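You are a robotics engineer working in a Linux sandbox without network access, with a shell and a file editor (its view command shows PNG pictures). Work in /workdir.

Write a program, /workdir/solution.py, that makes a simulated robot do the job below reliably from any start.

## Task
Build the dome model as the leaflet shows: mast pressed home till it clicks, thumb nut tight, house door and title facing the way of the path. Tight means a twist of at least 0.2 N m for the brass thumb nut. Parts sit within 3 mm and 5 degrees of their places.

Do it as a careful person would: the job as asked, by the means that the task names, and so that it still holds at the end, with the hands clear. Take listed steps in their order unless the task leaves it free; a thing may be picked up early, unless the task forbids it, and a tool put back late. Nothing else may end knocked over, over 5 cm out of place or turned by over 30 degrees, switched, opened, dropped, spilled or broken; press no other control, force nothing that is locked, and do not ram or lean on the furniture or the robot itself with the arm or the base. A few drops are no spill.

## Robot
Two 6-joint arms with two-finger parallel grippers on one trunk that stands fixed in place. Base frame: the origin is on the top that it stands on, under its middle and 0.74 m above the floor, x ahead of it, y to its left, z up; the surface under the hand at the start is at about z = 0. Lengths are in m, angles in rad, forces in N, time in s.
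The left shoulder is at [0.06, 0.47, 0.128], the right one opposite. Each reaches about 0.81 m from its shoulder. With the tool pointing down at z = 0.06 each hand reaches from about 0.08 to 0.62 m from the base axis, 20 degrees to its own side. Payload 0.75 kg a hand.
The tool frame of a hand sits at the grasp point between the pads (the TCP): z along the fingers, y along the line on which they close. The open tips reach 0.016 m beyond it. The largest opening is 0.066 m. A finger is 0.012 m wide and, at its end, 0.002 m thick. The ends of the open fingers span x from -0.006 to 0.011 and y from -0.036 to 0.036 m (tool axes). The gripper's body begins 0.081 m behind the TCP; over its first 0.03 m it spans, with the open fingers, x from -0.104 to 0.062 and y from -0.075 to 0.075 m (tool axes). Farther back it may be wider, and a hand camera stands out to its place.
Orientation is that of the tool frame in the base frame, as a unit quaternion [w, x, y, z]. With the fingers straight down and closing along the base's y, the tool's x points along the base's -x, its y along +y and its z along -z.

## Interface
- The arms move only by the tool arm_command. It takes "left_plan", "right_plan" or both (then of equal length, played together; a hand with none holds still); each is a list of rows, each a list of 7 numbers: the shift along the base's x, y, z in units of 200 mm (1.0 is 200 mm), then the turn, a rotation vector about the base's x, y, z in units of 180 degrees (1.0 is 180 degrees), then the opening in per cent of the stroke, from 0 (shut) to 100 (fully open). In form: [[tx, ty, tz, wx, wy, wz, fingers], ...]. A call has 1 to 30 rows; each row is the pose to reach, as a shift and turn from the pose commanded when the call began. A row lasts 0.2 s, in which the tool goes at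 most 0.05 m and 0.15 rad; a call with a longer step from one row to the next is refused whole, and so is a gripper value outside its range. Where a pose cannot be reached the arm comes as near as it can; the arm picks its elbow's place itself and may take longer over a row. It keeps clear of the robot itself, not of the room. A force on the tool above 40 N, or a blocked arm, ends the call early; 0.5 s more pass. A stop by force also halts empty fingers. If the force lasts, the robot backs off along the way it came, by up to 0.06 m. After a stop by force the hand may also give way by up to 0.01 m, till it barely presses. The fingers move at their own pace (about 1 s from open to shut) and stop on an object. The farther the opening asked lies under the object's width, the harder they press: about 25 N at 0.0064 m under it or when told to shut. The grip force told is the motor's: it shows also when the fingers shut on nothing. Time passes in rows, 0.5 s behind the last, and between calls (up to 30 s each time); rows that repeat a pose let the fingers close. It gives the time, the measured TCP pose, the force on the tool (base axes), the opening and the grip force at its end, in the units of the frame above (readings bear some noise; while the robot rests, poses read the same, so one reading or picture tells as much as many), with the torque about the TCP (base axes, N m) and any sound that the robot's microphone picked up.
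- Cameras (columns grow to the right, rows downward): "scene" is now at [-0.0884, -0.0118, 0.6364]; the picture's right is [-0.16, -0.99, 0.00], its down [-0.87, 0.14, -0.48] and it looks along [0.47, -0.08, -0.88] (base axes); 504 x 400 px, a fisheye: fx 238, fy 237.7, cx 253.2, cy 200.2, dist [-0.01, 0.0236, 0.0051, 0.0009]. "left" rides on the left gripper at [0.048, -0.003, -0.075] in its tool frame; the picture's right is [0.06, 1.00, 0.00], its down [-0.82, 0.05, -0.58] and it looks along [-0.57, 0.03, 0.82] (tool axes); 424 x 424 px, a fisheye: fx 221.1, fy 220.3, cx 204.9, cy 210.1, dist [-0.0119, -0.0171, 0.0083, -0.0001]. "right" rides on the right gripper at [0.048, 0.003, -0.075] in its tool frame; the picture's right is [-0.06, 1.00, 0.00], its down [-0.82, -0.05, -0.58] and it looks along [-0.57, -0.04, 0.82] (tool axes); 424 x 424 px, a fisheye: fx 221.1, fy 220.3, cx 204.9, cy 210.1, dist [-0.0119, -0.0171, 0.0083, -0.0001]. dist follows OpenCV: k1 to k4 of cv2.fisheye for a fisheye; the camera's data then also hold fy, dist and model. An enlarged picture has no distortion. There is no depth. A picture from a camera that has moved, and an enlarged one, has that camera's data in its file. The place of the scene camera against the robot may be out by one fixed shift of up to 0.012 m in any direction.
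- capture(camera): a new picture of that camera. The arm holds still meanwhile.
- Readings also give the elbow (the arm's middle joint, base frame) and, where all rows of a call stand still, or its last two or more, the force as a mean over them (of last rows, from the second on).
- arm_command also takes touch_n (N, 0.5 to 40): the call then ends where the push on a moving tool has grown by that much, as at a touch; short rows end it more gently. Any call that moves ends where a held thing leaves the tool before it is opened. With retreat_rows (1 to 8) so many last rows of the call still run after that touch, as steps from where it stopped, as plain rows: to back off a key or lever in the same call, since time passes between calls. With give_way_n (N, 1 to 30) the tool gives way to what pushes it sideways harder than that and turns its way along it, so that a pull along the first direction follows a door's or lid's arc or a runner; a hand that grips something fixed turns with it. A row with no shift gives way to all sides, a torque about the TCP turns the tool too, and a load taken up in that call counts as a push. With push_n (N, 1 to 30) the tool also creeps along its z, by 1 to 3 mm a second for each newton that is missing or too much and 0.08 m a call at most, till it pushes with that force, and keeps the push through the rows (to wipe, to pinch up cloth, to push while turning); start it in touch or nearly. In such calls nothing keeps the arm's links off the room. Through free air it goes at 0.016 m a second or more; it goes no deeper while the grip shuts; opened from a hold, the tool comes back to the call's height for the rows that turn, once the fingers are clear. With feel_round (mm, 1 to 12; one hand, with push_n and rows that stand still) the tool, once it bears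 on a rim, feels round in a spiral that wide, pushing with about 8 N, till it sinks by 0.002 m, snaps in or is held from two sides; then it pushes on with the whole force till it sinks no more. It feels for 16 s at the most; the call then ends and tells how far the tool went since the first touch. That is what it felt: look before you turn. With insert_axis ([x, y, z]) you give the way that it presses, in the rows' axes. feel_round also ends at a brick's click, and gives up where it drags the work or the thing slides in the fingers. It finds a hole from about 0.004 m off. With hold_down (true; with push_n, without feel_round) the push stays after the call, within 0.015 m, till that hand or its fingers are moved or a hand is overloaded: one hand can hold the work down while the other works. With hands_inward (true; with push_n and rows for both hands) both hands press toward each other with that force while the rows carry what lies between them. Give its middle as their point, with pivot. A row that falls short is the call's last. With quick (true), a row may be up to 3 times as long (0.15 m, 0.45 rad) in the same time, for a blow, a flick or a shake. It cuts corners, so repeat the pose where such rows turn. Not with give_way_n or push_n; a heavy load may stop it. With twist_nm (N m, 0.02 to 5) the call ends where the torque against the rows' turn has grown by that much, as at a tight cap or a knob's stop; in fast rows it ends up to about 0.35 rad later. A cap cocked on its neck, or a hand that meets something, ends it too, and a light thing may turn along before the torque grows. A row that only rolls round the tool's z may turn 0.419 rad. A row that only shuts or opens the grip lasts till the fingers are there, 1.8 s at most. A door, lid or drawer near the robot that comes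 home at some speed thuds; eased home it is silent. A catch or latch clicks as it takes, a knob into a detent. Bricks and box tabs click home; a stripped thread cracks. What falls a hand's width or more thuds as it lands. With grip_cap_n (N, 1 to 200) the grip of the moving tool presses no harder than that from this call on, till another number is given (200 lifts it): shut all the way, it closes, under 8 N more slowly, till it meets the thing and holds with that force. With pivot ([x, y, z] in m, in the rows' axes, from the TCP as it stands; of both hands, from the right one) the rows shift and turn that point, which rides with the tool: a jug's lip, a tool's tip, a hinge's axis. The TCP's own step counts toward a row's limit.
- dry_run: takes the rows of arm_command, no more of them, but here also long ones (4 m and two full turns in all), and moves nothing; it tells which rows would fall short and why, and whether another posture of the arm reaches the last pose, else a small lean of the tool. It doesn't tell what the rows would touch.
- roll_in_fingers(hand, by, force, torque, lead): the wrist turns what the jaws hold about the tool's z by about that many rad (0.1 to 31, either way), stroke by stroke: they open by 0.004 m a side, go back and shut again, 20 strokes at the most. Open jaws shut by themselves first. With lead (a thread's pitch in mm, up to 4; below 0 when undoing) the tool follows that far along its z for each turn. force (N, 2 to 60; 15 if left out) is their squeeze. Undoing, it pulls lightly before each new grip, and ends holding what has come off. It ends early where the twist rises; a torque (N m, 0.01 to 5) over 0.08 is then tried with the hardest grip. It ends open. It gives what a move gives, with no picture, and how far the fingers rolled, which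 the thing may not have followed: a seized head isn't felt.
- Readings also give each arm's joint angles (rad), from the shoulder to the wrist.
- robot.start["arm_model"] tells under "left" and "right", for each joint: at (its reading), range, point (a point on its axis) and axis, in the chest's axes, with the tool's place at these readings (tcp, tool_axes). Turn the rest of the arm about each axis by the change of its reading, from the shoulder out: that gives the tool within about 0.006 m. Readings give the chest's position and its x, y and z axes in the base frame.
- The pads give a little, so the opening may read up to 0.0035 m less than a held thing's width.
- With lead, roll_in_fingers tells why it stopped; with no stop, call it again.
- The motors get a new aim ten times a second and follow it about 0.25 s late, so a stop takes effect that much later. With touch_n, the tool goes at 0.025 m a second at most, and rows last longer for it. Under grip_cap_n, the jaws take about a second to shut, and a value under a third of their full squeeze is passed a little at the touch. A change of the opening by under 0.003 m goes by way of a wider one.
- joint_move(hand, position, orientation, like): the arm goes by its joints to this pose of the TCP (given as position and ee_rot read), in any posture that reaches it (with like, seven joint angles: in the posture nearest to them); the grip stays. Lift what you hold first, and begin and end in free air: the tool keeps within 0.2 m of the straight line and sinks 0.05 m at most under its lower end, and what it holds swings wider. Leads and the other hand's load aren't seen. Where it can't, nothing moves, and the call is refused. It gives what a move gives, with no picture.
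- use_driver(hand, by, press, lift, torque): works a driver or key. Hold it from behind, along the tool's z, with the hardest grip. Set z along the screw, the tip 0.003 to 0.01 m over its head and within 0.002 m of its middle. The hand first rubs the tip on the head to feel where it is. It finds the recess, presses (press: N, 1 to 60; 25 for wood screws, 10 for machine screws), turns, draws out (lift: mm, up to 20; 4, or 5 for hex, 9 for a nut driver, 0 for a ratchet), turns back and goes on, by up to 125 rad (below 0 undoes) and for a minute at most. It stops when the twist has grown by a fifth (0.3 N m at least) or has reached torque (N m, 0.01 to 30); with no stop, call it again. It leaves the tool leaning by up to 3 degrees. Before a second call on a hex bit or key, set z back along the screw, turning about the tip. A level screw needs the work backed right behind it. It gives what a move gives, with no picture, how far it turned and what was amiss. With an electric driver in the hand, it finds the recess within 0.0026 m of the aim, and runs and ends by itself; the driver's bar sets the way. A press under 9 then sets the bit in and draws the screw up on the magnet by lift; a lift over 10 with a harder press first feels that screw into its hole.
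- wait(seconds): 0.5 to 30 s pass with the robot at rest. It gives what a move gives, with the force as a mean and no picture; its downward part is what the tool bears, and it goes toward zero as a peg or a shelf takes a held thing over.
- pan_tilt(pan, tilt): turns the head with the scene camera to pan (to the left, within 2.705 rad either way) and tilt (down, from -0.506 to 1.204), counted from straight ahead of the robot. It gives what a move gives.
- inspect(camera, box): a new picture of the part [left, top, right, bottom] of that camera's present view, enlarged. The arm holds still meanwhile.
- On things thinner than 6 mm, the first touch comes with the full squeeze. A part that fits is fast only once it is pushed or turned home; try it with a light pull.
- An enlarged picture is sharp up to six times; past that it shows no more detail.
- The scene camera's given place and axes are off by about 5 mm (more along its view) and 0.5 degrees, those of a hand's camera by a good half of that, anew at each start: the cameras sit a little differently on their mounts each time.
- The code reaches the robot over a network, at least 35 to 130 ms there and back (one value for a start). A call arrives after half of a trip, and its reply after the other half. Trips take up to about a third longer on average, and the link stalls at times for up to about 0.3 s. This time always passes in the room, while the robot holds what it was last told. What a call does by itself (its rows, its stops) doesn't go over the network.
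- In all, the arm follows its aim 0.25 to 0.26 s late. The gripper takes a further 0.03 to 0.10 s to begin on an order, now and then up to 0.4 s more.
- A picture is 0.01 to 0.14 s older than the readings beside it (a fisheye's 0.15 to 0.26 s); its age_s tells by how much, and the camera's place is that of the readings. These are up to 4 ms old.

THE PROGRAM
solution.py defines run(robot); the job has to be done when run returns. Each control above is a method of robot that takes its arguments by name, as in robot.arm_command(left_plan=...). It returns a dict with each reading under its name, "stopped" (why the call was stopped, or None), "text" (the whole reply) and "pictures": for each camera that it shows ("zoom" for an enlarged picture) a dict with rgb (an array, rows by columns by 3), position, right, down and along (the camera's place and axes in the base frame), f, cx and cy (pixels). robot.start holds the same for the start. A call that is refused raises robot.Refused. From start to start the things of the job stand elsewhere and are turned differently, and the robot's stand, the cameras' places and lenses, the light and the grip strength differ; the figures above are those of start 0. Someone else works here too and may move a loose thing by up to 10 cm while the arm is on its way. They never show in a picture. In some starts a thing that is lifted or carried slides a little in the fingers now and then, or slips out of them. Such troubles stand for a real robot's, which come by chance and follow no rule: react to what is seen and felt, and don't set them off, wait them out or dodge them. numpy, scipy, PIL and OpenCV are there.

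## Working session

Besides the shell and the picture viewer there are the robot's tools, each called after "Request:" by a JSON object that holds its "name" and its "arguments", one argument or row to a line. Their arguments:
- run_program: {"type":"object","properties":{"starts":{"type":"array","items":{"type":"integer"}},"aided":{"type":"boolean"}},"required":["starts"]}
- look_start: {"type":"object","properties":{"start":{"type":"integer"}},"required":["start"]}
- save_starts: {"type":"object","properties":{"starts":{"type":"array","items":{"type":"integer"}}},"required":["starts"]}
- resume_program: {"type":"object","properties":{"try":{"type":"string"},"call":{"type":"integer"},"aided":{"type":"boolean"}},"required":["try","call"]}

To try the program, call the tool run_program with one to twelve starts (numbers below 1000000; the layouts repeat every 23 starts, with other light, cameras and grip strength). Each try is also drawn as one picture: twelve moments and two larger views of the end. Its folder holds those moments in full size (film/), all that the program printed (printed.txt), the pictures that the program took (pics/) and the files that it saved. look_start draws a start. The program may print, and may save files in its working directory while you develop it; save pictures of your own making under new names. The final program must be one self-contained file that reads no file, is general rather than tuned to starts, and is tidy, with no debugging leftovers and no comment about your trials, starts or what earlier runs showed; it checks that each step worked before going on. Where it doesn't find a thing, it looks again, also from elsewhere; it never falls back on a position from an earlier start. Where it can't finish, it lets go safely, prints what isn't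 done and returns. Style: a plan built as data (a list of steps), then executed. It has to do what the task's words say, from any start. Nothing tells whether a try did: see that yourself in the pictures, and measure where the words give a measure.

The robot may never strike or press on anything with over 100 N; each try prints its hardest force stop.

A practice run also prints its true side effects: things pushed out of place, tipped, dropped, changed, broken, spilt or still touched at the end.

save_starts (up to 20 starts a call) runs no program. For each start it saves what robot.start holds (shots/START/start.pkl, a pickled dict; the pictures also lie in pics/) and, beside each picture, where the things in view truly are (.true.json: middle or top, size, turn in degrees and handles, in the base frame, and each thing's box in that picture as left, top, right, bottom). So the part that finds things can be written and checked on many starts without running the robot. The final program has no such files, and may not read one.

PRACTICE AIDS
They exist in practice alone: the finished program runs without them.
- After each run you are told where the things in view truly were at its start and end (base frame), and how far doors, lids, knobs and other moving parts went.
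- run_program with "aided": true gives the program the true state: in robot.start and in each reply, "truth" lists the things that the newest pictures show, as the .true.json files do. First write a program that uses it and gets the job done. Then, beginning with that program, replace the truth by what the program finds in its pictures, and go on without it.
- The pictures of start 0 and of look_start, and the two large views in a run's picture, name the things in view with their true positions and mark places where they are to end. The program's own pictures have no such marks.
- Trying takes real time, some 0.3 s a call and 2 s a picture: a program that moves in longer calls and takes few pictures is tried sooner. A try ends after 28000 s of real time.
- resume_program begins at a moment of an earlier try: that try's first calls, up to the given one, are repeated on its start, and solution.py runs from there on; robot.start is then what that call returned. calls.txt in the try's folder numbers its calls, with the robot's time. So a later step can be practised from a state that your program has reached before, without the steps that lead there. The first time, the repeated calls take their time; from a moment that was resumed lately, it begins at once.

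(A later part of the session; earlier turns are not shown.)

```bash
cd /workdir; cat src/70_work.py
```

```text
# ---------------------------------------------------------------- the work

NEAR_ENOUGH, STRAIGHT_ENOUGH, TIGHT, TRIES, ROUNDS = 3 * MM, 5 * DEG, 0.2, 5, 3
LEAD, SPIN, SLIDE = MM / (2 * np.pi), 2.7, 40 * MM

# For the left hand: position, heading and lean of the poses from which its camera looks; the first is its rest.
LOOKOUTS = [((0.33, 0.4, 0.28), -95, 35), ((0.42, 0.3, 0.27), -30, 10), ((0.22, 0.28, 0.27), -120, 10),
            ((0.38, 0.1, 0.28), -45, 22), ((0.25, 0.08, 0.3), -140, 10)]


def mm(x=0.0, y=0.0, z=0.0):
    return shift(x * MM, y * MM, z * MM)


def lookout(arm, index):
    (x, y, z), facing, lean = LOOKOUTS[index]
    side = np.sign(arm.link.shoulder[1])
    return shift(x, side * y, z) @ turn_z(side * facing * DEG) @ turn_y((180 - lean) * DEG)


def sits_at(part, place):
    off, turn = part.kind.misfit(inv(world_of(place)) @ part.world)
    trace("check", part.name, np.r_[off / MM, turn / DEG])
    return norm(off) < NEAR_ENOUGH and turn < STRAIGHT_ENOUGH


class Builder:
    """The skills that the steps of the plan are made of."""

    def __init__(self, robot):
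        self.board, rack, holder = Thing("board", BOARD), Thing("rack", RACK), Thing("holder", HOLDER)
        things = [self.board, Thing("leaflet", LEAFLET), rack, holder,
                  Thing("mast", MAST, parent=holder), Thing("title", TITLE, mm(*HOLDER_TITLE_AT), holder),
                  *(Thing(f"rib {k + 1}", RIB, mm(0, y), rack) for k, y in enumerate(RACK_ROW)),
                  Thing("ring", RING), Thing("house", HOUSE), Thing("hub", HUB), Thing("disc", DISC), Thing("nut", NUT),
                  Thing("red tree", RED_TREE), Thing("green tree 1", GREEN_TREE), Thing("green tree 2", GREEN_TREE)]
        self.things, self.rig = {thing.name: thing for thing in things}, Rig(robot, things)
        self.trouble, self.tried, self.came_from, self.before, self.surplus = None, [], {}, {}, []
        self.slid = collections.defaultdict(lambda: np.zeros(3))

    # moving through free air

    def travel(self, arm, goal):
        path = way_to(self.rig, arm, goal)
        arm.forget_play()
        arm.follow(path, rest=2)

    def park(self, arm):
        """Takes the hand to the side, from where its camera watches the board."""
        if norm(gap_between(arm.hand.T, lookout(arm, 0))[:3]) > 0.06:
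            arm.opening = 0.0 if arm.held else STROKE
            self.travel(arm, lookout(arm, 0))
        if arm.adrift:
            arm.anchor()

    def back_off(self, arm):
        """Gets a hand clear of the work after some trouble."""
        if arm.held and arm.has_lost_hold():
            arm.held.attach(None)
            arm.held.known, arm.held = False, None
        if room_of(self.rig, [arm.held]).round_load(arm, arm.q) < 0.7 * ROOMY:
            if arm.held:
                arm.withdraw(0.045 * UP, -UP)
            else:
                arm.open_to(max(arm.opening, arm.gap + 14 * MM))
                arm.withdraw(-0.045 * arm.hand.T[:3, 2], -UP)

    # finding things

    def survey(self):
        """Finds everything with the scene camera, and sets all three cameras right against the board."""
        rig = self.rig
        for arm in rig.arms:
            self.park(arm)
        view = rig.camera.whole()
        if not rig.find(self.board, rig.camera, view, spread(15, 15, 1, 6)):
            raise Trouble("the board is not in view")
        rig.true_up_scene(self.board)
        for thing in rig.things[1:]:
            if thing.parent is None:
                rig.find(thing, rig.camera, view)
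        for arm in rig.arms:
            if rig.fit([arm.camera.whole()], rig.stands(), {}, [self.board], reaches=(44, 16, 6, 3), tries=40):
                raise Trouble(f"the {arm.side} camera does not find the board")
        rig.outset = rig.latest = rig.snapshot()

    def look_round(self, part):
        """With the arms out of the way, finds again what is no longer where it was; the part is checked as well."""
        rig = self.rig
        for arm in rig.arms:
            self.park(arm)
        things = [thing for thing in rig.things if thing.parent is None or thing is part]
        things = [thing for thing in things if not (thing.fast or rig.holder_of(thing))]
        rig.latest = rig.snapshot()
        for stands in (True, False):
            lost = [thing for thing in things if (thing.kind in STANDS) == stands and not (thing.known and rig.still_there(thing))]
            for thing in lost:
                thing.known = False
            for thing in lost:
                if not (thing is part and part in self.before and rig.find_fallen(part, self.before[part])
                        or rig.find(thing, rig.camera, rig.latest.view)):
                    thing.known = bool(thing.parent) and thing.parent.known

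    def hunt(self, thing):
        """Looks for a thing that the scene camera does not show, with the hands' cameras, from several places."""
        rig = self.rig
        for index, arm in itertools.product(range(len(LOOKOUTS)), rig.arms):
            if index and (arm.held or strain(arm, lookout(arm, index)) == np.inf):
                continue
            self.park(rig.other(arm))
            self.travel(arm, lookout(arm, index))
            view = arm.camera.whole()
            rig.fit([view], rig.stands(), {}, [], reaches=(24, 10, 4))
            if rig.find(thing, arm.camera, view):
                return
        raise Trouble(f"the {thing.name} is nowhere to be seen")

    # picking up

    def close_in(self, part, arm, grasp):
        """Brings the open hand from its stand-off to the part, guided by the cameras, and shuts it."""
        def goal(back):
            return part.world @ grasp.T @ shift(z=-back)

        def look():
            focus = np.vstack([ball(apply(goal(0), PAD), 0.045), ball(part.middle, min(part.kind.radius, 0.05))])
            self.rig.look(arm, [part], focus)

        look()
        arm.move(goal(0.034), rest=2)
        look()
        arm.line_up(goal(0.02), [PAD], goal(0)[:3, 2], 1.2 * MM, 2 * DEG)
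        arm.creep(goal(0), [PAD], goal(0)[:3, 2])
        trace("near", part.name, gap_between(goal(0), arm.hand.T) / U)
        arm.grip(part, grasp)

    def take(self, part, arm, grasp):
        self.tried.append((arm, part.world @ grasp.T))
        self.park(self.rig.other(arm))
        arm.opening = spare_for(grasp.width)
        self.travel(arm, part.world @ grasp.T @ shift(z=-grasp.stand_off))
        self.close_in(part, arm, grasp)
        self.tried.pop()

    def pick_up(self, part, route):
        arm, grasp, *_ = route.next_leg()
        rise = route.rise(route.places[0])
        self.take(part, arm, grasp)
        now = inv(arm.hand.T) @ part.world @ grasp.T @ shift(*PAD)
        centred = pose(swing(now[:3, 1], Y) @ now[:3, :3], now[:3, 3] * (1, 0, 1))
        self.came_from[part], arm.held = Place(part.parent, part.T), part
        part.parent, part.T = arm.hand, centred @ inv(grasp.T @ shift(*PAD))
        arm.withdraw(rise * UP, arm.hand.T[:3, 2])

    # putting in

    def put(self, part, route):
        """Carries the held part to the next place of its route and lowers it there; returns that place."""
        arm, _, place, like = route.next_leg()
        kind, way = part.kind, -place.base.world[:3, 2] if place.base else -UP
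        entry, needed = (kind.entry, [part, place.base]) if place.base else (0, [part])

        def goal(up):
            return shift(*-way * up) @ world_of(place) @ like @ inv(part.T)

        def look():
            focus = np.vstack([ball(point, 0.03) for point in (*apply(world_of(place), kind.marks), part.middle)])
            if arm.has_lost_hold():
                raise Trouble(f"the {part.name} has slipped from the fingers")
            self.rig.look(arm, needed, focus)

        self.tried.append((arm, goal(0)))
        self.park(self.rig.other(arm))
        self.travel(arm, goal(max(route.rise(place), entry + 0.025)))
        if arm.adrift:
            arm.anchor()
        look()
        for attempt in range(3):
            arm.move(goal(entry + 16 * MM), rest=2)
            look()
            marks = apply(inv(goal(0)) @ world_of(place), kind.marks)
            arm.line_up(goal(entry + 6 * MM), marks, way, kind.play if place.base else 3 * MM)
            height = arm.creep(goal(0), marks, way, 4 * MM)
            look()
            off, turn = kind.misfit(inv(world_of(place)) @ part.world)
            trace("lowered", part.name, round(height / MM, 1), np.r_[off / MM, turn / DEG])
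            if not place.base or off[2] < kind.drive + 2.5 * MM and norm(off[:2]) < 4 * MM:
                self.tried.pop()
                return place
            arm.withdraw(-way * (entry - height + 20 * MM), way)
        raise Trouble(f"the {part.name} does not go in")

    def let_go(self, arm, place):
        part = arm.held
        if part:
            arm.slide(3 * MM * UP)
            part.attach(place.base, world_of(place) if part.fast else None)
            arm.held = None
        gap, back = min(spare_for(arm.grasp.width), arm.gap + 14 * MM), -arm.grasp.stand_off * arm.hand.T[:3, 2]
        if part and not place.base:
            room, poses = room_of(self.rig, [part]), [shift(*back * k / 2) @ arm.hand.T for k in range(3)]
            gap += 18 * MM * all(room.round_hand(T, gap + 18 * MM) > 5 * MM for T in poses)
        arm.open_to(gap)
        arm.withdraw(back, -UP)

    def press_home(self, arm, place):
        """Pushes the mast down in small steps till its catch is heard to take, then eases off."""
        top, pushed = arm.hand.at[2], 0.0
        while not self.rig.latched:
            if pushed > 35 * MM:
                raise Trouble("the mast has not clicked")
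            arm.slide(-3 * MM * UP)
            pushed += 3 * MM
        arm.slide(max(0, pushed - (top - arm.hand.at[2]) - 3 * MM) * UP)
        self.things["mast"].fast = True
        self.let_go(arm, place)

    def offset_of(self, nut, arm, place):
        self.rig.look(arm, [nut], ball(nut.middle, 0.04))
        trace("nut", (nut.at - world_of(place)[:3, 3]) / MM, "hand", (arm.hand.at - world_of(place)[:3, 3]) / MM)
        return nut.at - world_of(place)[:3, 3]

    def press_again(self, nut, arm, place):
        """Presses a mast that has popped out of its catch home by the nut; it takes only when it stands upright."""
        for attempt in range(10):
            if not self.rig.latched:
                search = 0.15 * MM * attempt * turn_z(2.4 * attempt)[:3, 0]
                arm.slide(search - self.offset_of(nut, arm, place) * (1, 1, 0))
                arm.bear_down(dab=5)

    def grip_again(self, nut, arm, place):
        """Lets go of the nut, rolls back above it and grips it anew; returns the twist that the joint takes by itself."""
        arm.open_to(arm.grasp.width + 12 * MM)
        arm.slide(0.036 * UP)
        arm.roll(-SPIN - 0.15 - arm.spin)
        idle = arm.roll(0.25)
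        now, seat = inv(world_of(place)) @ arm.hand.T, inv(world_of(place)) @ nut.world
        upright = pose(swing(now[:3, 2], -UP) @ now[:3, :3], seat[:3, 3] + UP * (NUT.pinches[0][0][2] + PAD[2]))
        self.close_in(nut, arm, arm.grasp._replace(T=inv(seat) @ upright))
        return idle

    def wring(self, arm, height, idle, last):
        """One stroke on the nut, in small steps near its seat; returns the most twist that the fingers gave it.

        A tight nut works its way out of fingers that slip on it and drags the mast aside, so they slip only a little.
        """
        twists, least_gap, slipped = [last], arm.gap - 1.2 * MM, 0.0
        while arm.spin < SPIN - 0.1 and arm.gap > least_gap and slipped < 0.55:
            stiff = height < 2 * MM and (twists[-1] > TIGHT / 2 or max(twists) > 0.75 * TIGHT)
            angle = min(0.1 if stiff else 0.3 if height < 2 * MM else 1.2, SPIN - arm.spin)
            twists.append(abs(arm.roll(angle, angle * LEAD) - idle))
            height, slipped = height - angle * LEAD, slipped + angle * stiff
        trace("wring", round(idle, 2), np.array(twists) * 100)
        return max(twists[1:], default=0)

    @property
    def nut_is_tight(self):
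        """Whether the seated nut has stood well over a tight twist more than once."""
        return len(self.surplus) > 4 or len(self.surplus) > 1 and sum(self.surplus) > TIGHT

    def screw_down(self, arm, place):
        """Turns the nut stroke by stroke, watching it sink; the hand bears down so as not to pull the mast out."""
        nut, twist = self.things["nut"], 0
        nut.attach(place.base)
        arm.held, nut.fast, start = None, True, self.offset_of(nut, arm, place)[2]
        idles = [arm.roll(0.12) if start > 2.5 * MM else self.grip_again(nut, arm, place)]
        for stroke in range(30):
            arm.bear_down()
            height = self.offset_of(nut, arm, place)[2]
            if stroke > 3 and height > max(start, NUT.drive) - 1.2 * MM:
                nut.fast = False
                raise Trouble("the nut does not catch the thread")
            if not self.nut_is_tight:
                twist = self.wring(arm, height, np.median(idles), twist)
                self.surplus += [twist - TIGHT] * bool(twist > 1.05 * TIGHT and height < 2.5 * MM)
            self.press_again(nut, arm, place)
            if self.nut_is_tight:
                break
            idles.append(self.grip_again(nut, arm, place))
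        if not (self.nut_is_tight and self.rig.latched):
            raise Trouble("the nut does not get tight" if self.rig.latched else "the mast has popped out of its catch")
        self.let_go(arm, place)

    def check(self, part, place, arm):
        """Looks at the part that the hand has just left; returns whether it sits at the place."""
        self.rig.look(arm, [part], ball(part.middle, part.kind.radius + 0.015), [place.base] * bool(place.base))
        return sits_at(part, place)

    # whole steps

    def places_for(self, step):
        """The step's free seats, the one that is farthest for the nearer arm first, and its waiting places."""
        part, base = self.things[step.part], self.things[step.base]
        taken = [thing.at for thing in self.rig.riders(base) if thing.kind is part.kind and thing is not part]
        free = [Place(base, T) for T in step.seats if all(norm((base.world @ T)[:3, 3] - at) > 0.02 for at in taken)]
        shoulder = min((arm.link.shoulder for arm in self.rig.arms), key=lambda point: norm(point - part.at))
        return sorted(free, key=lambda place: -norm(world_of(place)[:3, 3] - shoulder)) + [Place(base, T) for T in step.waits]

    def best_slide(self, step):
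        """The stand, its shift, the arm and the grasp of the slide that opens the best route for the step's part."""
        part, options = self.things[step.part], []

        def cost_after(stand, by):
            load = {thing: thing.T for thing in self.rig.known() if not thing.parent and stand.bears(thing.middle)}
            for thing, T in load.items():
                thing.T = shift(*by) @ T
            seat, *sockets = self.places_for(step)
            cost = Route(self.rig, part, seat, sockets).best()[0]
            for thing, T in load.items():
                thing.T = T
            return cost

        if cost_after(self.board, 0 * UP) < np.inf:
            return None
        for stand, length, angle in itertools.product(self.rig.stands(), (0.6 * SLIDE, 0.8 * SLIDE, SLIDE), np.arange(0, 360, 22.5)):
            by = length * (stand.world @ turn_z(angle * DEG))[:3, 0]
            if (stand is self.board or stand.bears(part.middle)) and norm(self.slid[stand] + by) < SLIDE + MM:
                cost, arm, grasp = hold_for_sliding(self.rig, stand, by)
                if arm:
                    options.append((0.3 * cost + 2 * length / SLIDE + cost_after(stand, by), stand, by, arm, grasp))
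        trace("slides", [(round(o[0], 1), o[1].name, o[2] / MM, o[3].side) for o in sorted(options, key=FIRST)[:3]])
        return next((option[1:] for option in sorted(options, key=FIRST) if option[0] < np.inf), None)

    def make_room(self, step):
        """Where no route is open, slides the board or the part's stand by a few centimetres; tells whether it did."""
        slide = self.best_slide(step)
        if slide:
            stand, by, arm, grasp = slide
            self.take(stand, arm, grasp)
            start, pulled, moved = stand.at, np.zeros(3), np.zeros(3)
            first = arm.hand.at
            while norm(by - moved) > 4 * MM and norm(pulled - moved) < 60 * MM and norm(pulled) < 100 * MM:
                pull = unit(by - moved) * min(10 * MM, norm(by - moved))
                arm.slide(pull)
                pulled, moved = pulled + pull, (arm.hand.at - first) * (1, 1, 0)
                trace("   pull", pulled / MM, moved / MM, self.rig.robot.last[arm.side + "_wrist_force"])
            stand.T = shift(*moved) @ stand.T
            self.slid[stand] += moved
            arm.slide(moved - pulled)
            self.let_go(arm, None)
            self.look_round(self.things[step.part])
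            self.slid[stand] += stand.at - start - moved
        return bool(slide)

    def fit_part(self, step, spare):
        """Takes the step's part to its seat, by way of other places where one grasp will not do."""
        part = self.things[step.part]
        for thing in (self.things[step.base], part):
            if not thing.known:
                self.hunt(thing.chain()[-1])
        seat, *sockets = self.places_for(step)
        for leg in range(5):
            if part.parent is None:
                part.settle()
            for arm in self.rig.arms:
                if not arm.held:
                    self.park(arm)
            if leg or part not in self.before:
                self.before[part] = self.rig.snapshot()
            back = [self.came_from[part]] if self.rig.holder_of(part) else []
            route = Route(self.rig, part, seat, sockets + back, self.tried[1:], spare)
            if part.fast:
                (arm, grasp, *_), place = route.next_leg(), seat
                self.take(part, arm, grasp)
            else:
                if not self.rig.holder_of(part):
                    self.pick_up(part, route)
                arm, place = self.rig.holder_of(part), self.put(part, route)
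            (step.finish if place is seat else Builder.let_go)(self, arm, place)
            if self.check(part, place, arm) and place is seat:
                return
        raise Trouble(f"the {part.name} does not sit in its place")

    def carry_out(self, step):
        """Tries one step a few times, looking afresh after each trouble; tells whether it is done."""
        self.tried.clear()
        for attempt in range(TRIES):
            try:
                for arm in self.rig.arms * bool(self.trouble):
                    self.back_off(arm)
                if not self.rig.outset:
                    self.survey()
                elif self.trouble:
                    self.look_round(self.things[step.part])
                cramped = attempt and isinstance(self.trouble, NoRoute) and not self.make_room(step)
                self.fit_part(step, SPARE / 2 if cramped else SPARE)
            except Exception as trouble:
                trace("TROUBLE", trouble if isinstance(trouble, Trouble) else traceback.format_exc())
                self.trouble = trouble
            else:
                self.trouble = None
                return True
        self.clear_hands()
        return False

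    def still_holds(self, step):
        """Whether the step's part is still in its place; if not, the next step begins by looking afresh."""
        part, seats = self.things[step.part], [Place(self.things[step.base], T) for T in step.seats]
        try:
            if not self.check(part, min(seats, key=lambda seat: norm(world_of(seat)[:3, 3] - part.at)), self.rig.arms[0]):
                raise Trouble(f"the {part.name} has not stayed in its place")
        except Trouble as trouble:
            trace("TROUBLE", trouble)
            self.trouble = trouble
            return False
        return True

    def put_aside(self, arm):
        """Sets the held part down where it came from, or else lowers it onto whatever is under it."""
        part = arm.held
        try:
            place = self.put(part, Route(self.rig, part, self.came_from[part]))
        except Trouble:
            place = Place(None, part.world)
            arm.creep(shift(z=-apply(part.world, part.shape.points)[:, 2].min()) @ arm.hand.T, [PAD], -UP)
        self.let_go(arm, place)

    def clear_hands(self):
        """Puts back whatever is still held and takes both hands away from the work."""
        for arm in self.rig.arms:
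                self.back_off(arm)
                if arm.held:
                    self.put_aside(arm)
                self.park(arm)
```

```bash
cd /workdir; cat src/45_arm.py src/35_find.py
```

```text
STROKE = 66 * MM
PAD = np.array([2.8, 0, 11]) * MM
FINGERS, PALM = {side: Shape(finger_faces(side)) for side in (1, -1)}, Shape(palm_faces())
ROW_UNITS = np.array([0.2, 0.2, 0.2, np.pi, np.pi, np.pi])
PLAY = spread(0.8, 0.5, 0.3, 0.15)
SLACK = np.array([0, 16, 15, 0, 6, 0]) * 1e-3
SAG, STIFFNESS = 0.007, 170.0
RUN_UP = (0, 0.25, 0.5, 0.7, 0.84, 0.94, 1)


class Trouble(Exception):
    """A step went wrong in a way that looking again and trying afresh may mend."""


class Camera:
    def __init__(self, rig, name, hand=None):
        picture = rig.robot.start["pictures"][name]
        self.rig, self.name, self.eye = rig, name, Body(name + " camera", T=camera_reading(picture))
        if hand:
            self.eye.T, self.eye.parent = inv(tool_reading(rig.robot.start, name)) @ self.eye.T, hand
        self.lens = View(picture, self.eye)

    def whole(self):
        return View(self.rig.call("capture", camera=self.name)["pictures"][self.name], self.eye)

    def close_up(self, points):
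        """An enlarged picture of these points, or None if they are out of view."""
        pixels, size = self.lens.pixels(points), self.lens.size
        middle = (pixels.min(0) + pixels.max(0)) / 2
        if not self.lens.inside(middle, 10):
            return None
        half = np.clip(np.ptp(pixels, axis=0).max() / 2, size[0] / 12, 130)
        middle = np.clip(middle, half, size - half)
        box = [int(x) for x in (*(middle - half), *(middle + half))]
        return View(self.rig.call("inspect", camera=self.name, box=box)["pictures"]["zoom"], self.eye)


class Arm:
    """One arm: where its hand truly is, and how to bring it to a pose in spite of soft, sticky joints.

    The true pose differs from the reading by a shift of the base, an offset in each joint and some play in the
    hand. These fifteen errors are learnt from the pictures.
    """

    def __init__(self, rig, side):
        start = rig.robot.start
        self.rig, self.side = rig, side
        self.link = Linkage(start["arm_model"][side], np.array(start["chest position"]))
        self.hand = Body(side + " hand", PALM)
        self.fingers = {s: Body("finger", shape, parent=self.hand) for s, shape in FINGERS.items()}
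        self.camera = Camera(rig, side, self.hand)
        self.errors = np.zeros(15)
        self.cov = block_diag(np.diag([10, 10, 3]) ** 2 * MM ** 2, np.diag([1.5, 1, 1, 3, 2, 3]) ** 2 * DEG ** 2, PLAY)
        self.opening, self.held, self.grasp = STROKE, None, None
        self.aimed, self.adrift = tool_reading(start, side), True
        self.read(start)

    def read(self, reply):
        """Takes the readings; the tool's position is told more finely than the joints, so it refines them."""
        q = np.array(reply[self.side + "_joint angles"])[JOINTS]
        T, J = self.link.jacobian(q)
        miss = reply[self.side + "_position"] - T[:3, 3]
        self.q = q + J[:3].T @ np.linalg.solve(J[:3] @ J[:3].T + 0.01 * np.eye(3), miss)
        self.gap = reply[self.side + "_finger_gap"]
        self.hand.T = self.pose_at(self.q)
        for side, finger in self.fingers.items():
            finger.T = shift(0, side * self.gap / 2)

    def pose_at(self, q):
        return shift(*self.errors[:3]) @ self.link.forward(q + self.errors[3:9]) @ nudge(self.errors[9:])

    def angles_for(self, T):
        """The joint readings at which the hand is truly at this pose, or at each of these."""
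        return self.link.inverse(shift(*-self.errors[:3]) @ T @ inv(nudge(self.errors[9:]))) - self.errors[3:9]

    def _slopes(self):
        T, J = self.link.jacobian(self.q + self.errors[3:9])
        return np.c_[block_diag(T[:3, :3].T, T[:3, :3].T) @ np.c_[np.eye(6, 3), J], np.eye(6)]

    def doubt(self):
        slopes = self._slopes()
        return slopes @ self.cov @ slopes.T

    def learn(self, left):
        """Takes in the hand's pose as a fit has set it; left is the covariance that the fit leaves."""
        seen, before = self.hand.T, self.doubt()
        gain = self.cov @ self._slopes().T @ np.linalg.inv(before)
        self.errors += gain @ six_of(inv(self.pose_at(self.q)) @ seen)
        self.errors[9:] = six_of(nudge(self.errors[9:]) @ inv(self.pose_at(self.q)) @ seen)
        self.cov -= gain @ (before - left) @ gain.T
        self.cov[9:, 9:] += 0.3 * PLAY

    def forget_play(self):
        self.errors[9:] = 0
        self.cov = block_diag(self.cov[:9, :9] + np.diag([0.3 * MM] * 3 + [0.05 * DEG] * 6) ** 2, PLAY)
        self.hand.T = self.pose_at(self.q)

    def rows(self, shifts):
        return {self.side + "_plan": [[*(six / ROW_UNITS).tolist(), 100 * self.opening / STROKE] for six in shifts]}

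    def send(self, shifts, strict=True):
        """One call with a row for each of these shifts and turns, which count from the present aim."""
        reply = self.rig.call("arm_command", **self.rows(shifts))
        short = "out of reach" in reply["text"]
        self.aimed, self.adrift = moved_by(self.aimed, shifts[-1]), self.adrift or short or bool(reply["stopped"])
        if reply["stopped"] or short and strict:
            raise Trouble(f"the {self.side} arm was stopped: {reply['stopped'] or 'out of reach'}")
        return reply

    def barred(self, poses):
        """Asks the robot which of these poses it would refuse, coming to them in turn from well in front."""
        ends = self.angles_for(np.array(poses))
        corners, shifts = [self.q, np.r_[ends[0, 0], 0.2, 1.2, 0, 1.6, ends[0, 5]], ends[0]], [np.zeros(6)]
        for q in [*np.linspace(*corners[:2], 9)[1:], *np.linspace(*corners[1:], 5)[1:-1], *ends]:
            six = gap_between(self.aimed, self.link.forward(q))
            turns = [six[3:] + 2 * np.pi * k * unit(six[3:]) for k in (-1, 0, 1)]
            shifts.append(np.r_[six[:3], min(turns, key=lambda turn: norm(turn - shifts[-1][3:]))])
        short = re.search(r"fall short: row ([\d, ]+)", self.rig.call("dry_run", **self.rows(shifts[1:]))["text"])
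        short = [int(row) for row in short[1].split(",")] if short else []
        return [row in short for row in range(len(shifts) - len(poses), len(shifts))]

    def anchor(self):
        """Sends the arm to where it is, so that its aim is known."""
        self.aimed, self.adrift = self.link.forward(self.q), False
        x, y, z, w = Rotation.from_matrix(self.aimed[:3, :3]).as_quat().tolist()
        self.rig.call("joint_move", hand=self.side, position=self.aimed[:3, 3].tolist(), orientation=[w, x, y, z],
                      like=np.insert(self.q, 2, 0).tolist())

    @property
    def spin(self):
        """The last joint's angle, counted the way that a nut is tightened."""
        return self.q[5] * (self.link.axes[5] @ self.link.tool[:3, 2])

    def roll(self, angle, sink=0.0):
        """Turns the last joint alone, while the hand sinks by so much; returns the twist that it reads at the end."""
        calls = int(abs(angle) / 3) + 1
        for _ in range(calls):
            shares = np.linspace(0, 1 / calls, int(abs(angle) / calls / 0.4) + 2)[1:, None]
            rows = shares * np.r_[self.aim(-sink * UP)[:3], angle * self.aimed[:3, 2]]
            reply = self.send([*rows, *rows[-1:].repeat(4, 0)])
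        return float(reply[self.side + "_moment"][2])

    def follow(self, path, rest=0):
        """Moves through these joint angles, then rests for some rows; each leg makes up for what the last missed."""
        poses = [self.link.forward(q) for q in [self.q, *path]]
        cuts = sorted({0, len(path), *range(len(path) - 3, 3, -10)})
        for first, last in zip(cuts, cuts[1:]):
            leg = poses[max(first, 1):last + 1] + poses[-1:] * rest * (last == len(path))
            self.send([gap_between(self.link.forward(self.q), T) for T in leg], strict=False)
            miss = gap_between(self.link.forward(self.q), poses[last])
            trace("   leg", miss / U)
            if norm(miss[:3]) > 0.045 or norm(miss[3:]) > 0.14:
                raise Trouble(f"the {self.side} arm fell short")

    def sweep(self, corners, stride=0.035, turn=0.12):
        """Joint angles along straight lines through these, near enough to each other to be rows."""
        path = []
        for q0, q1 in zip(corners, corners[1:]):
            poses = [self.link.forward(q) for q in np.linspace(q0, q1, 7)]
            gaps = 6 * np.linalg.norm([gap_between(a, b).reshape(2, 3) for a, b in zip(poses, poses[1:])], axis=2)
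            path += list(np.linspace(q0, q1, int((gaps / (stride, turn)).max()) + 2)[1:])
        return path

    def move(self, goal, stride=0.012, rest=0):
        """Goes to the pose along a straight line."""
        gap = gap_between(self.hand.T, goal)
        count = int(max(norm(gap[:3]) / stride, norm(gap[3:]) / 0.06)) + 1
        path = self.angles_for(np.array([moved_by(self.hand.T, gap * (i + 1) / count) for i in range(count)]))
        if not (path[:, 2].min() > 0.29 and np.abs(np.diff([self.q, *path], axis=0)).max() < 0.6):
            raise Trouble(f"the {self.side} arm cannot reach along a straight line")
        self.follow(path, rest)

    def rates(self, by, turn=(0, 0, 0)):
        """The changes of the joints for a small true shift and turn of the hand."""
        J = self.link.jacobian(self.q + self.errors[3:9])[1]
        return J.T @ np.linalg.solve(J @ J.T + 2e-5 * np.eye(6), np.r_[by, turn])

    def aim(self, by, turn=(0, 0, 0)):
        """The row for a small true shift and turn; the joints follow a row with no turn in it most evenly."""
        return self.link.jacobian(self.q)[1] @ self.rates(by, turn) * np.repeat([1, norm(turn) > 0], 3)

    def slide(self, by):
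        count = int(norm(by) / 0.006) + 1
        self.send(np.linspace(0, self.aim(by), count + 1)[1:])

    def withdraw(self, by, came):
        """Moves by so much after it came in that direction; first the joints that reverse take up their slack."""
        slack = self.link.jacobian(self.q)[1] @ (SLACK * (np.sign(self.rates(by)) - np.sign(self.rates(came))) / 2)
        self.send(slack + np.linspace(0, 1, int(norm(by) / 0.006) + 3)[:, None] ** 1.5 * self.aim(by))

    def bear_down(self, dab=0.0):
        """Aims the shoulder so low that its friction cannot hold the hand up; dab is a brief push beyond that, in N."""
        J = self.link.jacobian(self.q)[1]
        eased = J[:, 1] * (self.q[1] - SAG - self.link.inverse(self.aimed)[1])
        push = -dab * J[:, 1:3] @ J[2, 1:3] / STIFFNESS
        self.send([eased + share * push for share in (0, 0.5, 1, 1, 1, 0.5, 0)])

    def misses(self, goal, points, way):
        """From these points of the hand to where the goal puts them: how far along the way, and each one's rest."""
        misses = apply(goal, points) - apply(self.hand.T, points)
        return misses.mean(0) @ way, misses - np.outer(misses @ way, way)

    def line_up(self, goal, points, way, within, turn_within=1.2 * DEG):
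        """Brings these points of the hand onto their lines along the way, at about the goal.

        Friction holds each joint back by the same amount whenever it comes from the same side. So the hand takes
        the same short run-up again and again, each time aimed by what it missed before.
        """
        travel = self.rates(way * 20 * MM)[:3]
        travel = np.where(travel < -2e-3, -1, 1) * np.maximum(np.abs(travel), (0.022, 0, 0.028))
        _, joints, axes = self.link.frames(self.q)
        run_up = np.r_[travel @ np.cross(axes[:3], joints[4] - joints[:3]), 0, 0, 0]
        for attempt in range(9):
            (ahead, aside), turn = self.misses(goal, points, way), gap_between(self.hand.T, goal)[3:]
            ease, worst = 1 + max(0, attempt - 2) / 5, np.linalg.norm(aside, axis=1).max()
            askew = norm(turn) > turn_within * ease or np.linalg.norm(aside - aside.mean(0), axis=1).max() > 0.7 * within * ease
            trace("   line", round(ahead / MM, 1), aside.ravel() / MM, turn / DEG, "T" * bool(askew))
            if attempt and worst < within * ease and not askew:
                return
            turn *= askew and (attempt > 0 or norm(turn) > 2 * DEG)
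            by = aside.mean(0) + (ahead - 3 * MM * (attempt == 0)) * way - cross(turn, self.hand.T[:3, :3] @ np.mean(points, 0))
            top = self.aim(by, turn) - run_up
            self.send([*np.linspace(0, top, int(norm(top[:3]) / 0.01) + 2)[1:], *(top + share * run_up for share in RUN_UP)])

    def creep(self, goal, points, way, beyond=0.0):
        """Goes along the way in small steps to the goal, or so far beyond, unless it is held up; returns what lacks."""
        (ahead, aside), lead = self.misses(goal, points, way), 0.0
        while lead < 4.5 * MM and ahead + beyond > 0.8 * MM:
            step = min(3 * MM, ahead + beyond)
            self.slide(step * way + np.clip(0.5 * aside.mean(0), -0.12 * step, 0.12 * step))
            before, (ahead, aside) = ahead, self.misses(goal, points, way)
            lead = max(0.0, 0.8 * lead + max(step, 1.5 * MM) - (before - ahead))
            trace("   creep", round(ahead / MM, 1), aside.ravel() / MM, round(lead / MM, 1), self.rig.robot.last[self.side + "_wrist_force"])
        return ahead

    def grip(self, part, grasp):
        self.open_to(0)
        self.grasp = grasp
        trace("shut", part.name, round(self.gap / MM, 1), [0])
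        if self.has_lost_hold() or self.gap > grasp.width + 2.5 * MM:
            raise Trouble(f"the fingers have missed the {part.name}")

    def has_lost_hold(self):
        return self.gap < max(MM, 0.9 * self.grasp.width - 4 * MM)

    def open_to(self, gap):
        self.opening = float(np.clip(gap, 0, STROKE))
        self.send([np.zeros(6)] * 3)


# ---------------------------------------------------------------- searching pictures by colour

TABLE_GRID = np.stack(np.meshgrid(np.arange(-0.06, 0.74, 0.0025), np.arange(-0.66, 0.66, 0.0025), indexing="ij"), -1)
SHADES = {PAINT["brass"]: (-0.45, 0.5), PAINT["knurl"]: (-0.8, 0.3), PAINT["walnut"]: (-0.8, 0.0), PAINT["white"]: (-0.2, 0.15)}


def on_table(z):
    return np.dstack([TABLE_GRID, np.full(TABLE_GRID.shape[:2], z)])


def white_balance(view):
    """The factors that give the table, the commonest thing in view, its known colour."""
    pixels = view.pixels(on_table(0.0)[30:230:3, 30:-30:3])
    colours = view.colours(pixels)[view.inside(pixels)]
    tones = tone(colours)
    centre = np.median(tones, axis=0)
    for width in (0.3, 0.15, 0.1):
        near = np.linalg.norm((tones - centre) * (0.3, 1, 1), axis=1) < width
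        centre = np.median(tones[near], axis=0)
    return np.array(PAINT["table"]) / np.median(colours[near], axis=0)


def likeness(tones, paint):
    """How well these tones agree with a paint, lit or in shade: 0 to 1."""
    own = tone(np.array(paint, float))
    off = tones - own
    off[..., 0] -= np.clip(off[..., 0], *SHADES.get(tuple(paint), (-0.3, 0.15)))
    hue = unit(own[1:])
    off[..., 1:] -= 0.6 * (off[..., 1:] @ hue)[..., None] * hue * min(1.0, norm(own[1:]) / 0.4)
    return np.exp(-0.5 * ((off / (0.16, *[0.06 + 0.06 * norm(own[1:])] * 2)) ** 2).sum(-1))


def exposure(whole, close):
    """How much brighter the whole view shows what is in an enlarged picture from the same camera."""
    pixels = np.stack(np.meshgrid(*(np.linspace(0.1, 0.9, 20) * size for size in close.size)), -1)
    return np.median((whole.colours(whole.project(close.rays(pixels))) + 1) / (close.colours(pixels) + 1))


def steps_in(tones):
    """The steps in tone along the rows and columns of a picture, weak ones made nearly as large as strong ones."""
    steps = np.dstack(np.gradient(tones, axis=(0, 1)))
    return (steps / (np.linalg.norm(steps, axis=2, keepdims=True) + 0.06)).astype(np.float32)


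def at_pixels(image, pixels):
    """The values of an image at the pixels nearest to these."""
    column, row = np.moveaxis(np.clip(np.round(pixels), 0, np.array(image.shape[1::-1]) - 1).astype(int), -1, 0)
    return image[row, column]


def silhouette(view, tris, grow=0):
    """The pixels of the view that these triangles cover, or come so near to."""
    tris, mask = apply(inv(view.eye.world), tris), np.zeros(view.size[::-1], np.uint8)
    for corners in view.project(tris[(unit(tris)[..., 2] > 0.4).all(1)]):
        cv2.fillConvexPoly(mask, np.round(corners).astype(np.int32), 1)
    return cv2.dilate(mask, np.ones((2 * grow + 1,) * 2)) > 0


class Search:
    """Looks for a thing, with what stands in it, in one view; covers are triangles that hide it."""

    def __init__(self, view, balance, group, covers):
        self.view, self.balance, self.kind = view, balance, group[0].kind
        self.tris = np.concatenate([apply(inv(group[0].world) @ member.world, member.shape.tris) for member in group])
        self.paints = np.concatenate([member.shape.paints for member in group])
        self.covered = silhouette(view, covers)

    def _sample(self, pixels):
        """The tones at these pixels, and whether each is open to view."""
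        return tone(self.view.colours(pixels) * self.balance), self.view.inside(pixels, 0) & ~at_pixels(self.covered, pixels)

    def _points_in(self, key, count=50):
        tris, rng = self.tris[(self.paints == PAINT[key]).all(1)], np.random.default_rng(0)
        areas = np.linalg.norm(np.cross(tris[:, 1] - tris[:, 0], tris[:, 2] - tris[:, 0]), axis=1)
        return (rng.dirichlet((1, 1, 1), count)[:, None] @ rng.choice(tris, count, p=areas / areas.sum()))[:, 0]

    def spots(self, count):
        """Places where the thing's key colours show as its shape would put them, best first."""
        kind, size = self.kind, max(1, int(self.kind.radius / 0.06))
        pitch, points = 0.0025 * size, {key: self._points_in(key) for key in kind.keys}

        @functools.cache
        def level(key, centimetres):
            tones, clear = self._sample(self.view.pixels(on_table(centimetres / 100 + 0.004)[::size, ::size]))
            return (likeness(tones, PAINT[key]) * clear).astype(np.float32)

        def share(key, T):
            cells = np.round(apply(T, points[key]) / (pitch, pitch, 0.01)).astype(int)
            return sum(np.roll(level(key, z), (-x, -y), (0, 1)) for x, y, z in cells) / len(cells)

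        poses = [turn_z(yaw) @ rest for rest in kind.lies for yaw in kind.yaws(rest, 30 / size)]
        heat = functools.reduce(np.maximum, (sum(np.sqrt(share(key, T)) for key in kind.keys) ** 2 for T in poses))
        width = max(0.4 * kind.radius, 0.01) / pitch
        heat -= 0.8 * cv2.GaussianBlur(heat, (0, 0), 2 * width)
        peaks = (heat == cv2.dilate(heat, np.ones((2 * int(width) + 1,) * 2))) & (heat > 0.01)
        places = on_table(apply(kind.rests[0], kind.middle)[2])[::size, ::size]
        return places[peaks][np.argsort(-heat[peaks])[:count]]

    def guesses(self, spot, level, cells=64, slide=16):
        """For each way of resting on the level near the spot: poses with how well they match, best first."""
        view, kind = self.view, self.kind
        to_eye, pixel = inv(view.eye.world), view.pixels(spot)
        pitch = 2.3 * kind.radius / norm(apply(to_eye, spot)) * view.focal[0] / cells
        steps = (np.arange(cells + 2 * slide) - (cells + 2 * slide - 1) / 2) * pitch
        grid = pixel + np.stack(np.meshgrid(steps, steps), -1)
        rays = view.rays(grid[slide:-slide, slide:-slide]).reshape(-1, 3)
        tones, clear = self._sample(grid)
        paints, painted = np.unique(self.paints, axis=0, return_inverse=True)
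        likes = [np.where(clear, likeness(tones, paint), 0.25).astype(np.float32) for paint in paints]
        seen = steps_in(tones) * clear[..., None]
        for rest in kind.lies:
            height, found = level + apply(rest, kind.middle)[2], []
            for yaw in kind.yaws(rest, 6 if kind.radius > 0.1 else 12):
                T = shift(*view.on_level(pixel, height)[:2], level) @ turn_z(yaw) @ rest
                index = first_hits(apply(to_eye @ T, self.tris), rays)[1].reshape(cells, cells)
                drawn = steps_in(tone(np.vstack([self.paints, PAINT["table"]]))[index])
                score = sum(cv2.matchTemplate(seen[..., i], drawn[..., i], cv2.TM_CCORR) for i in range(6))
                score *= 0.7 / ((drawn ** 2).sum() + 1)
                masks = [((painted.ravel()[index] == i) & (index >= 0)).astype(np.float32) for i in range(len(likes))]
                weights = np.array([mask.sum() for mask in masks]) ** 0.8 + 1e-6
                for like, mask, weight in zip(likes, masks, 0.5 * weights / weights.sum()):
                    score += float(weight) * cv2.matchTemplate(like, mask / max(mask.sum(), 1), cv2.TM_CCORR)
                _, best, _, place = cv2.minMaxLoc(score)
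                T[:3, 3] += view.on_level(pixel + (np.array(place) - slide) * pitch, height) - view.on_level(pixel, height)
                found.append((best, T))
            yield sorted(found, key=FIRST, reverse=True)
```

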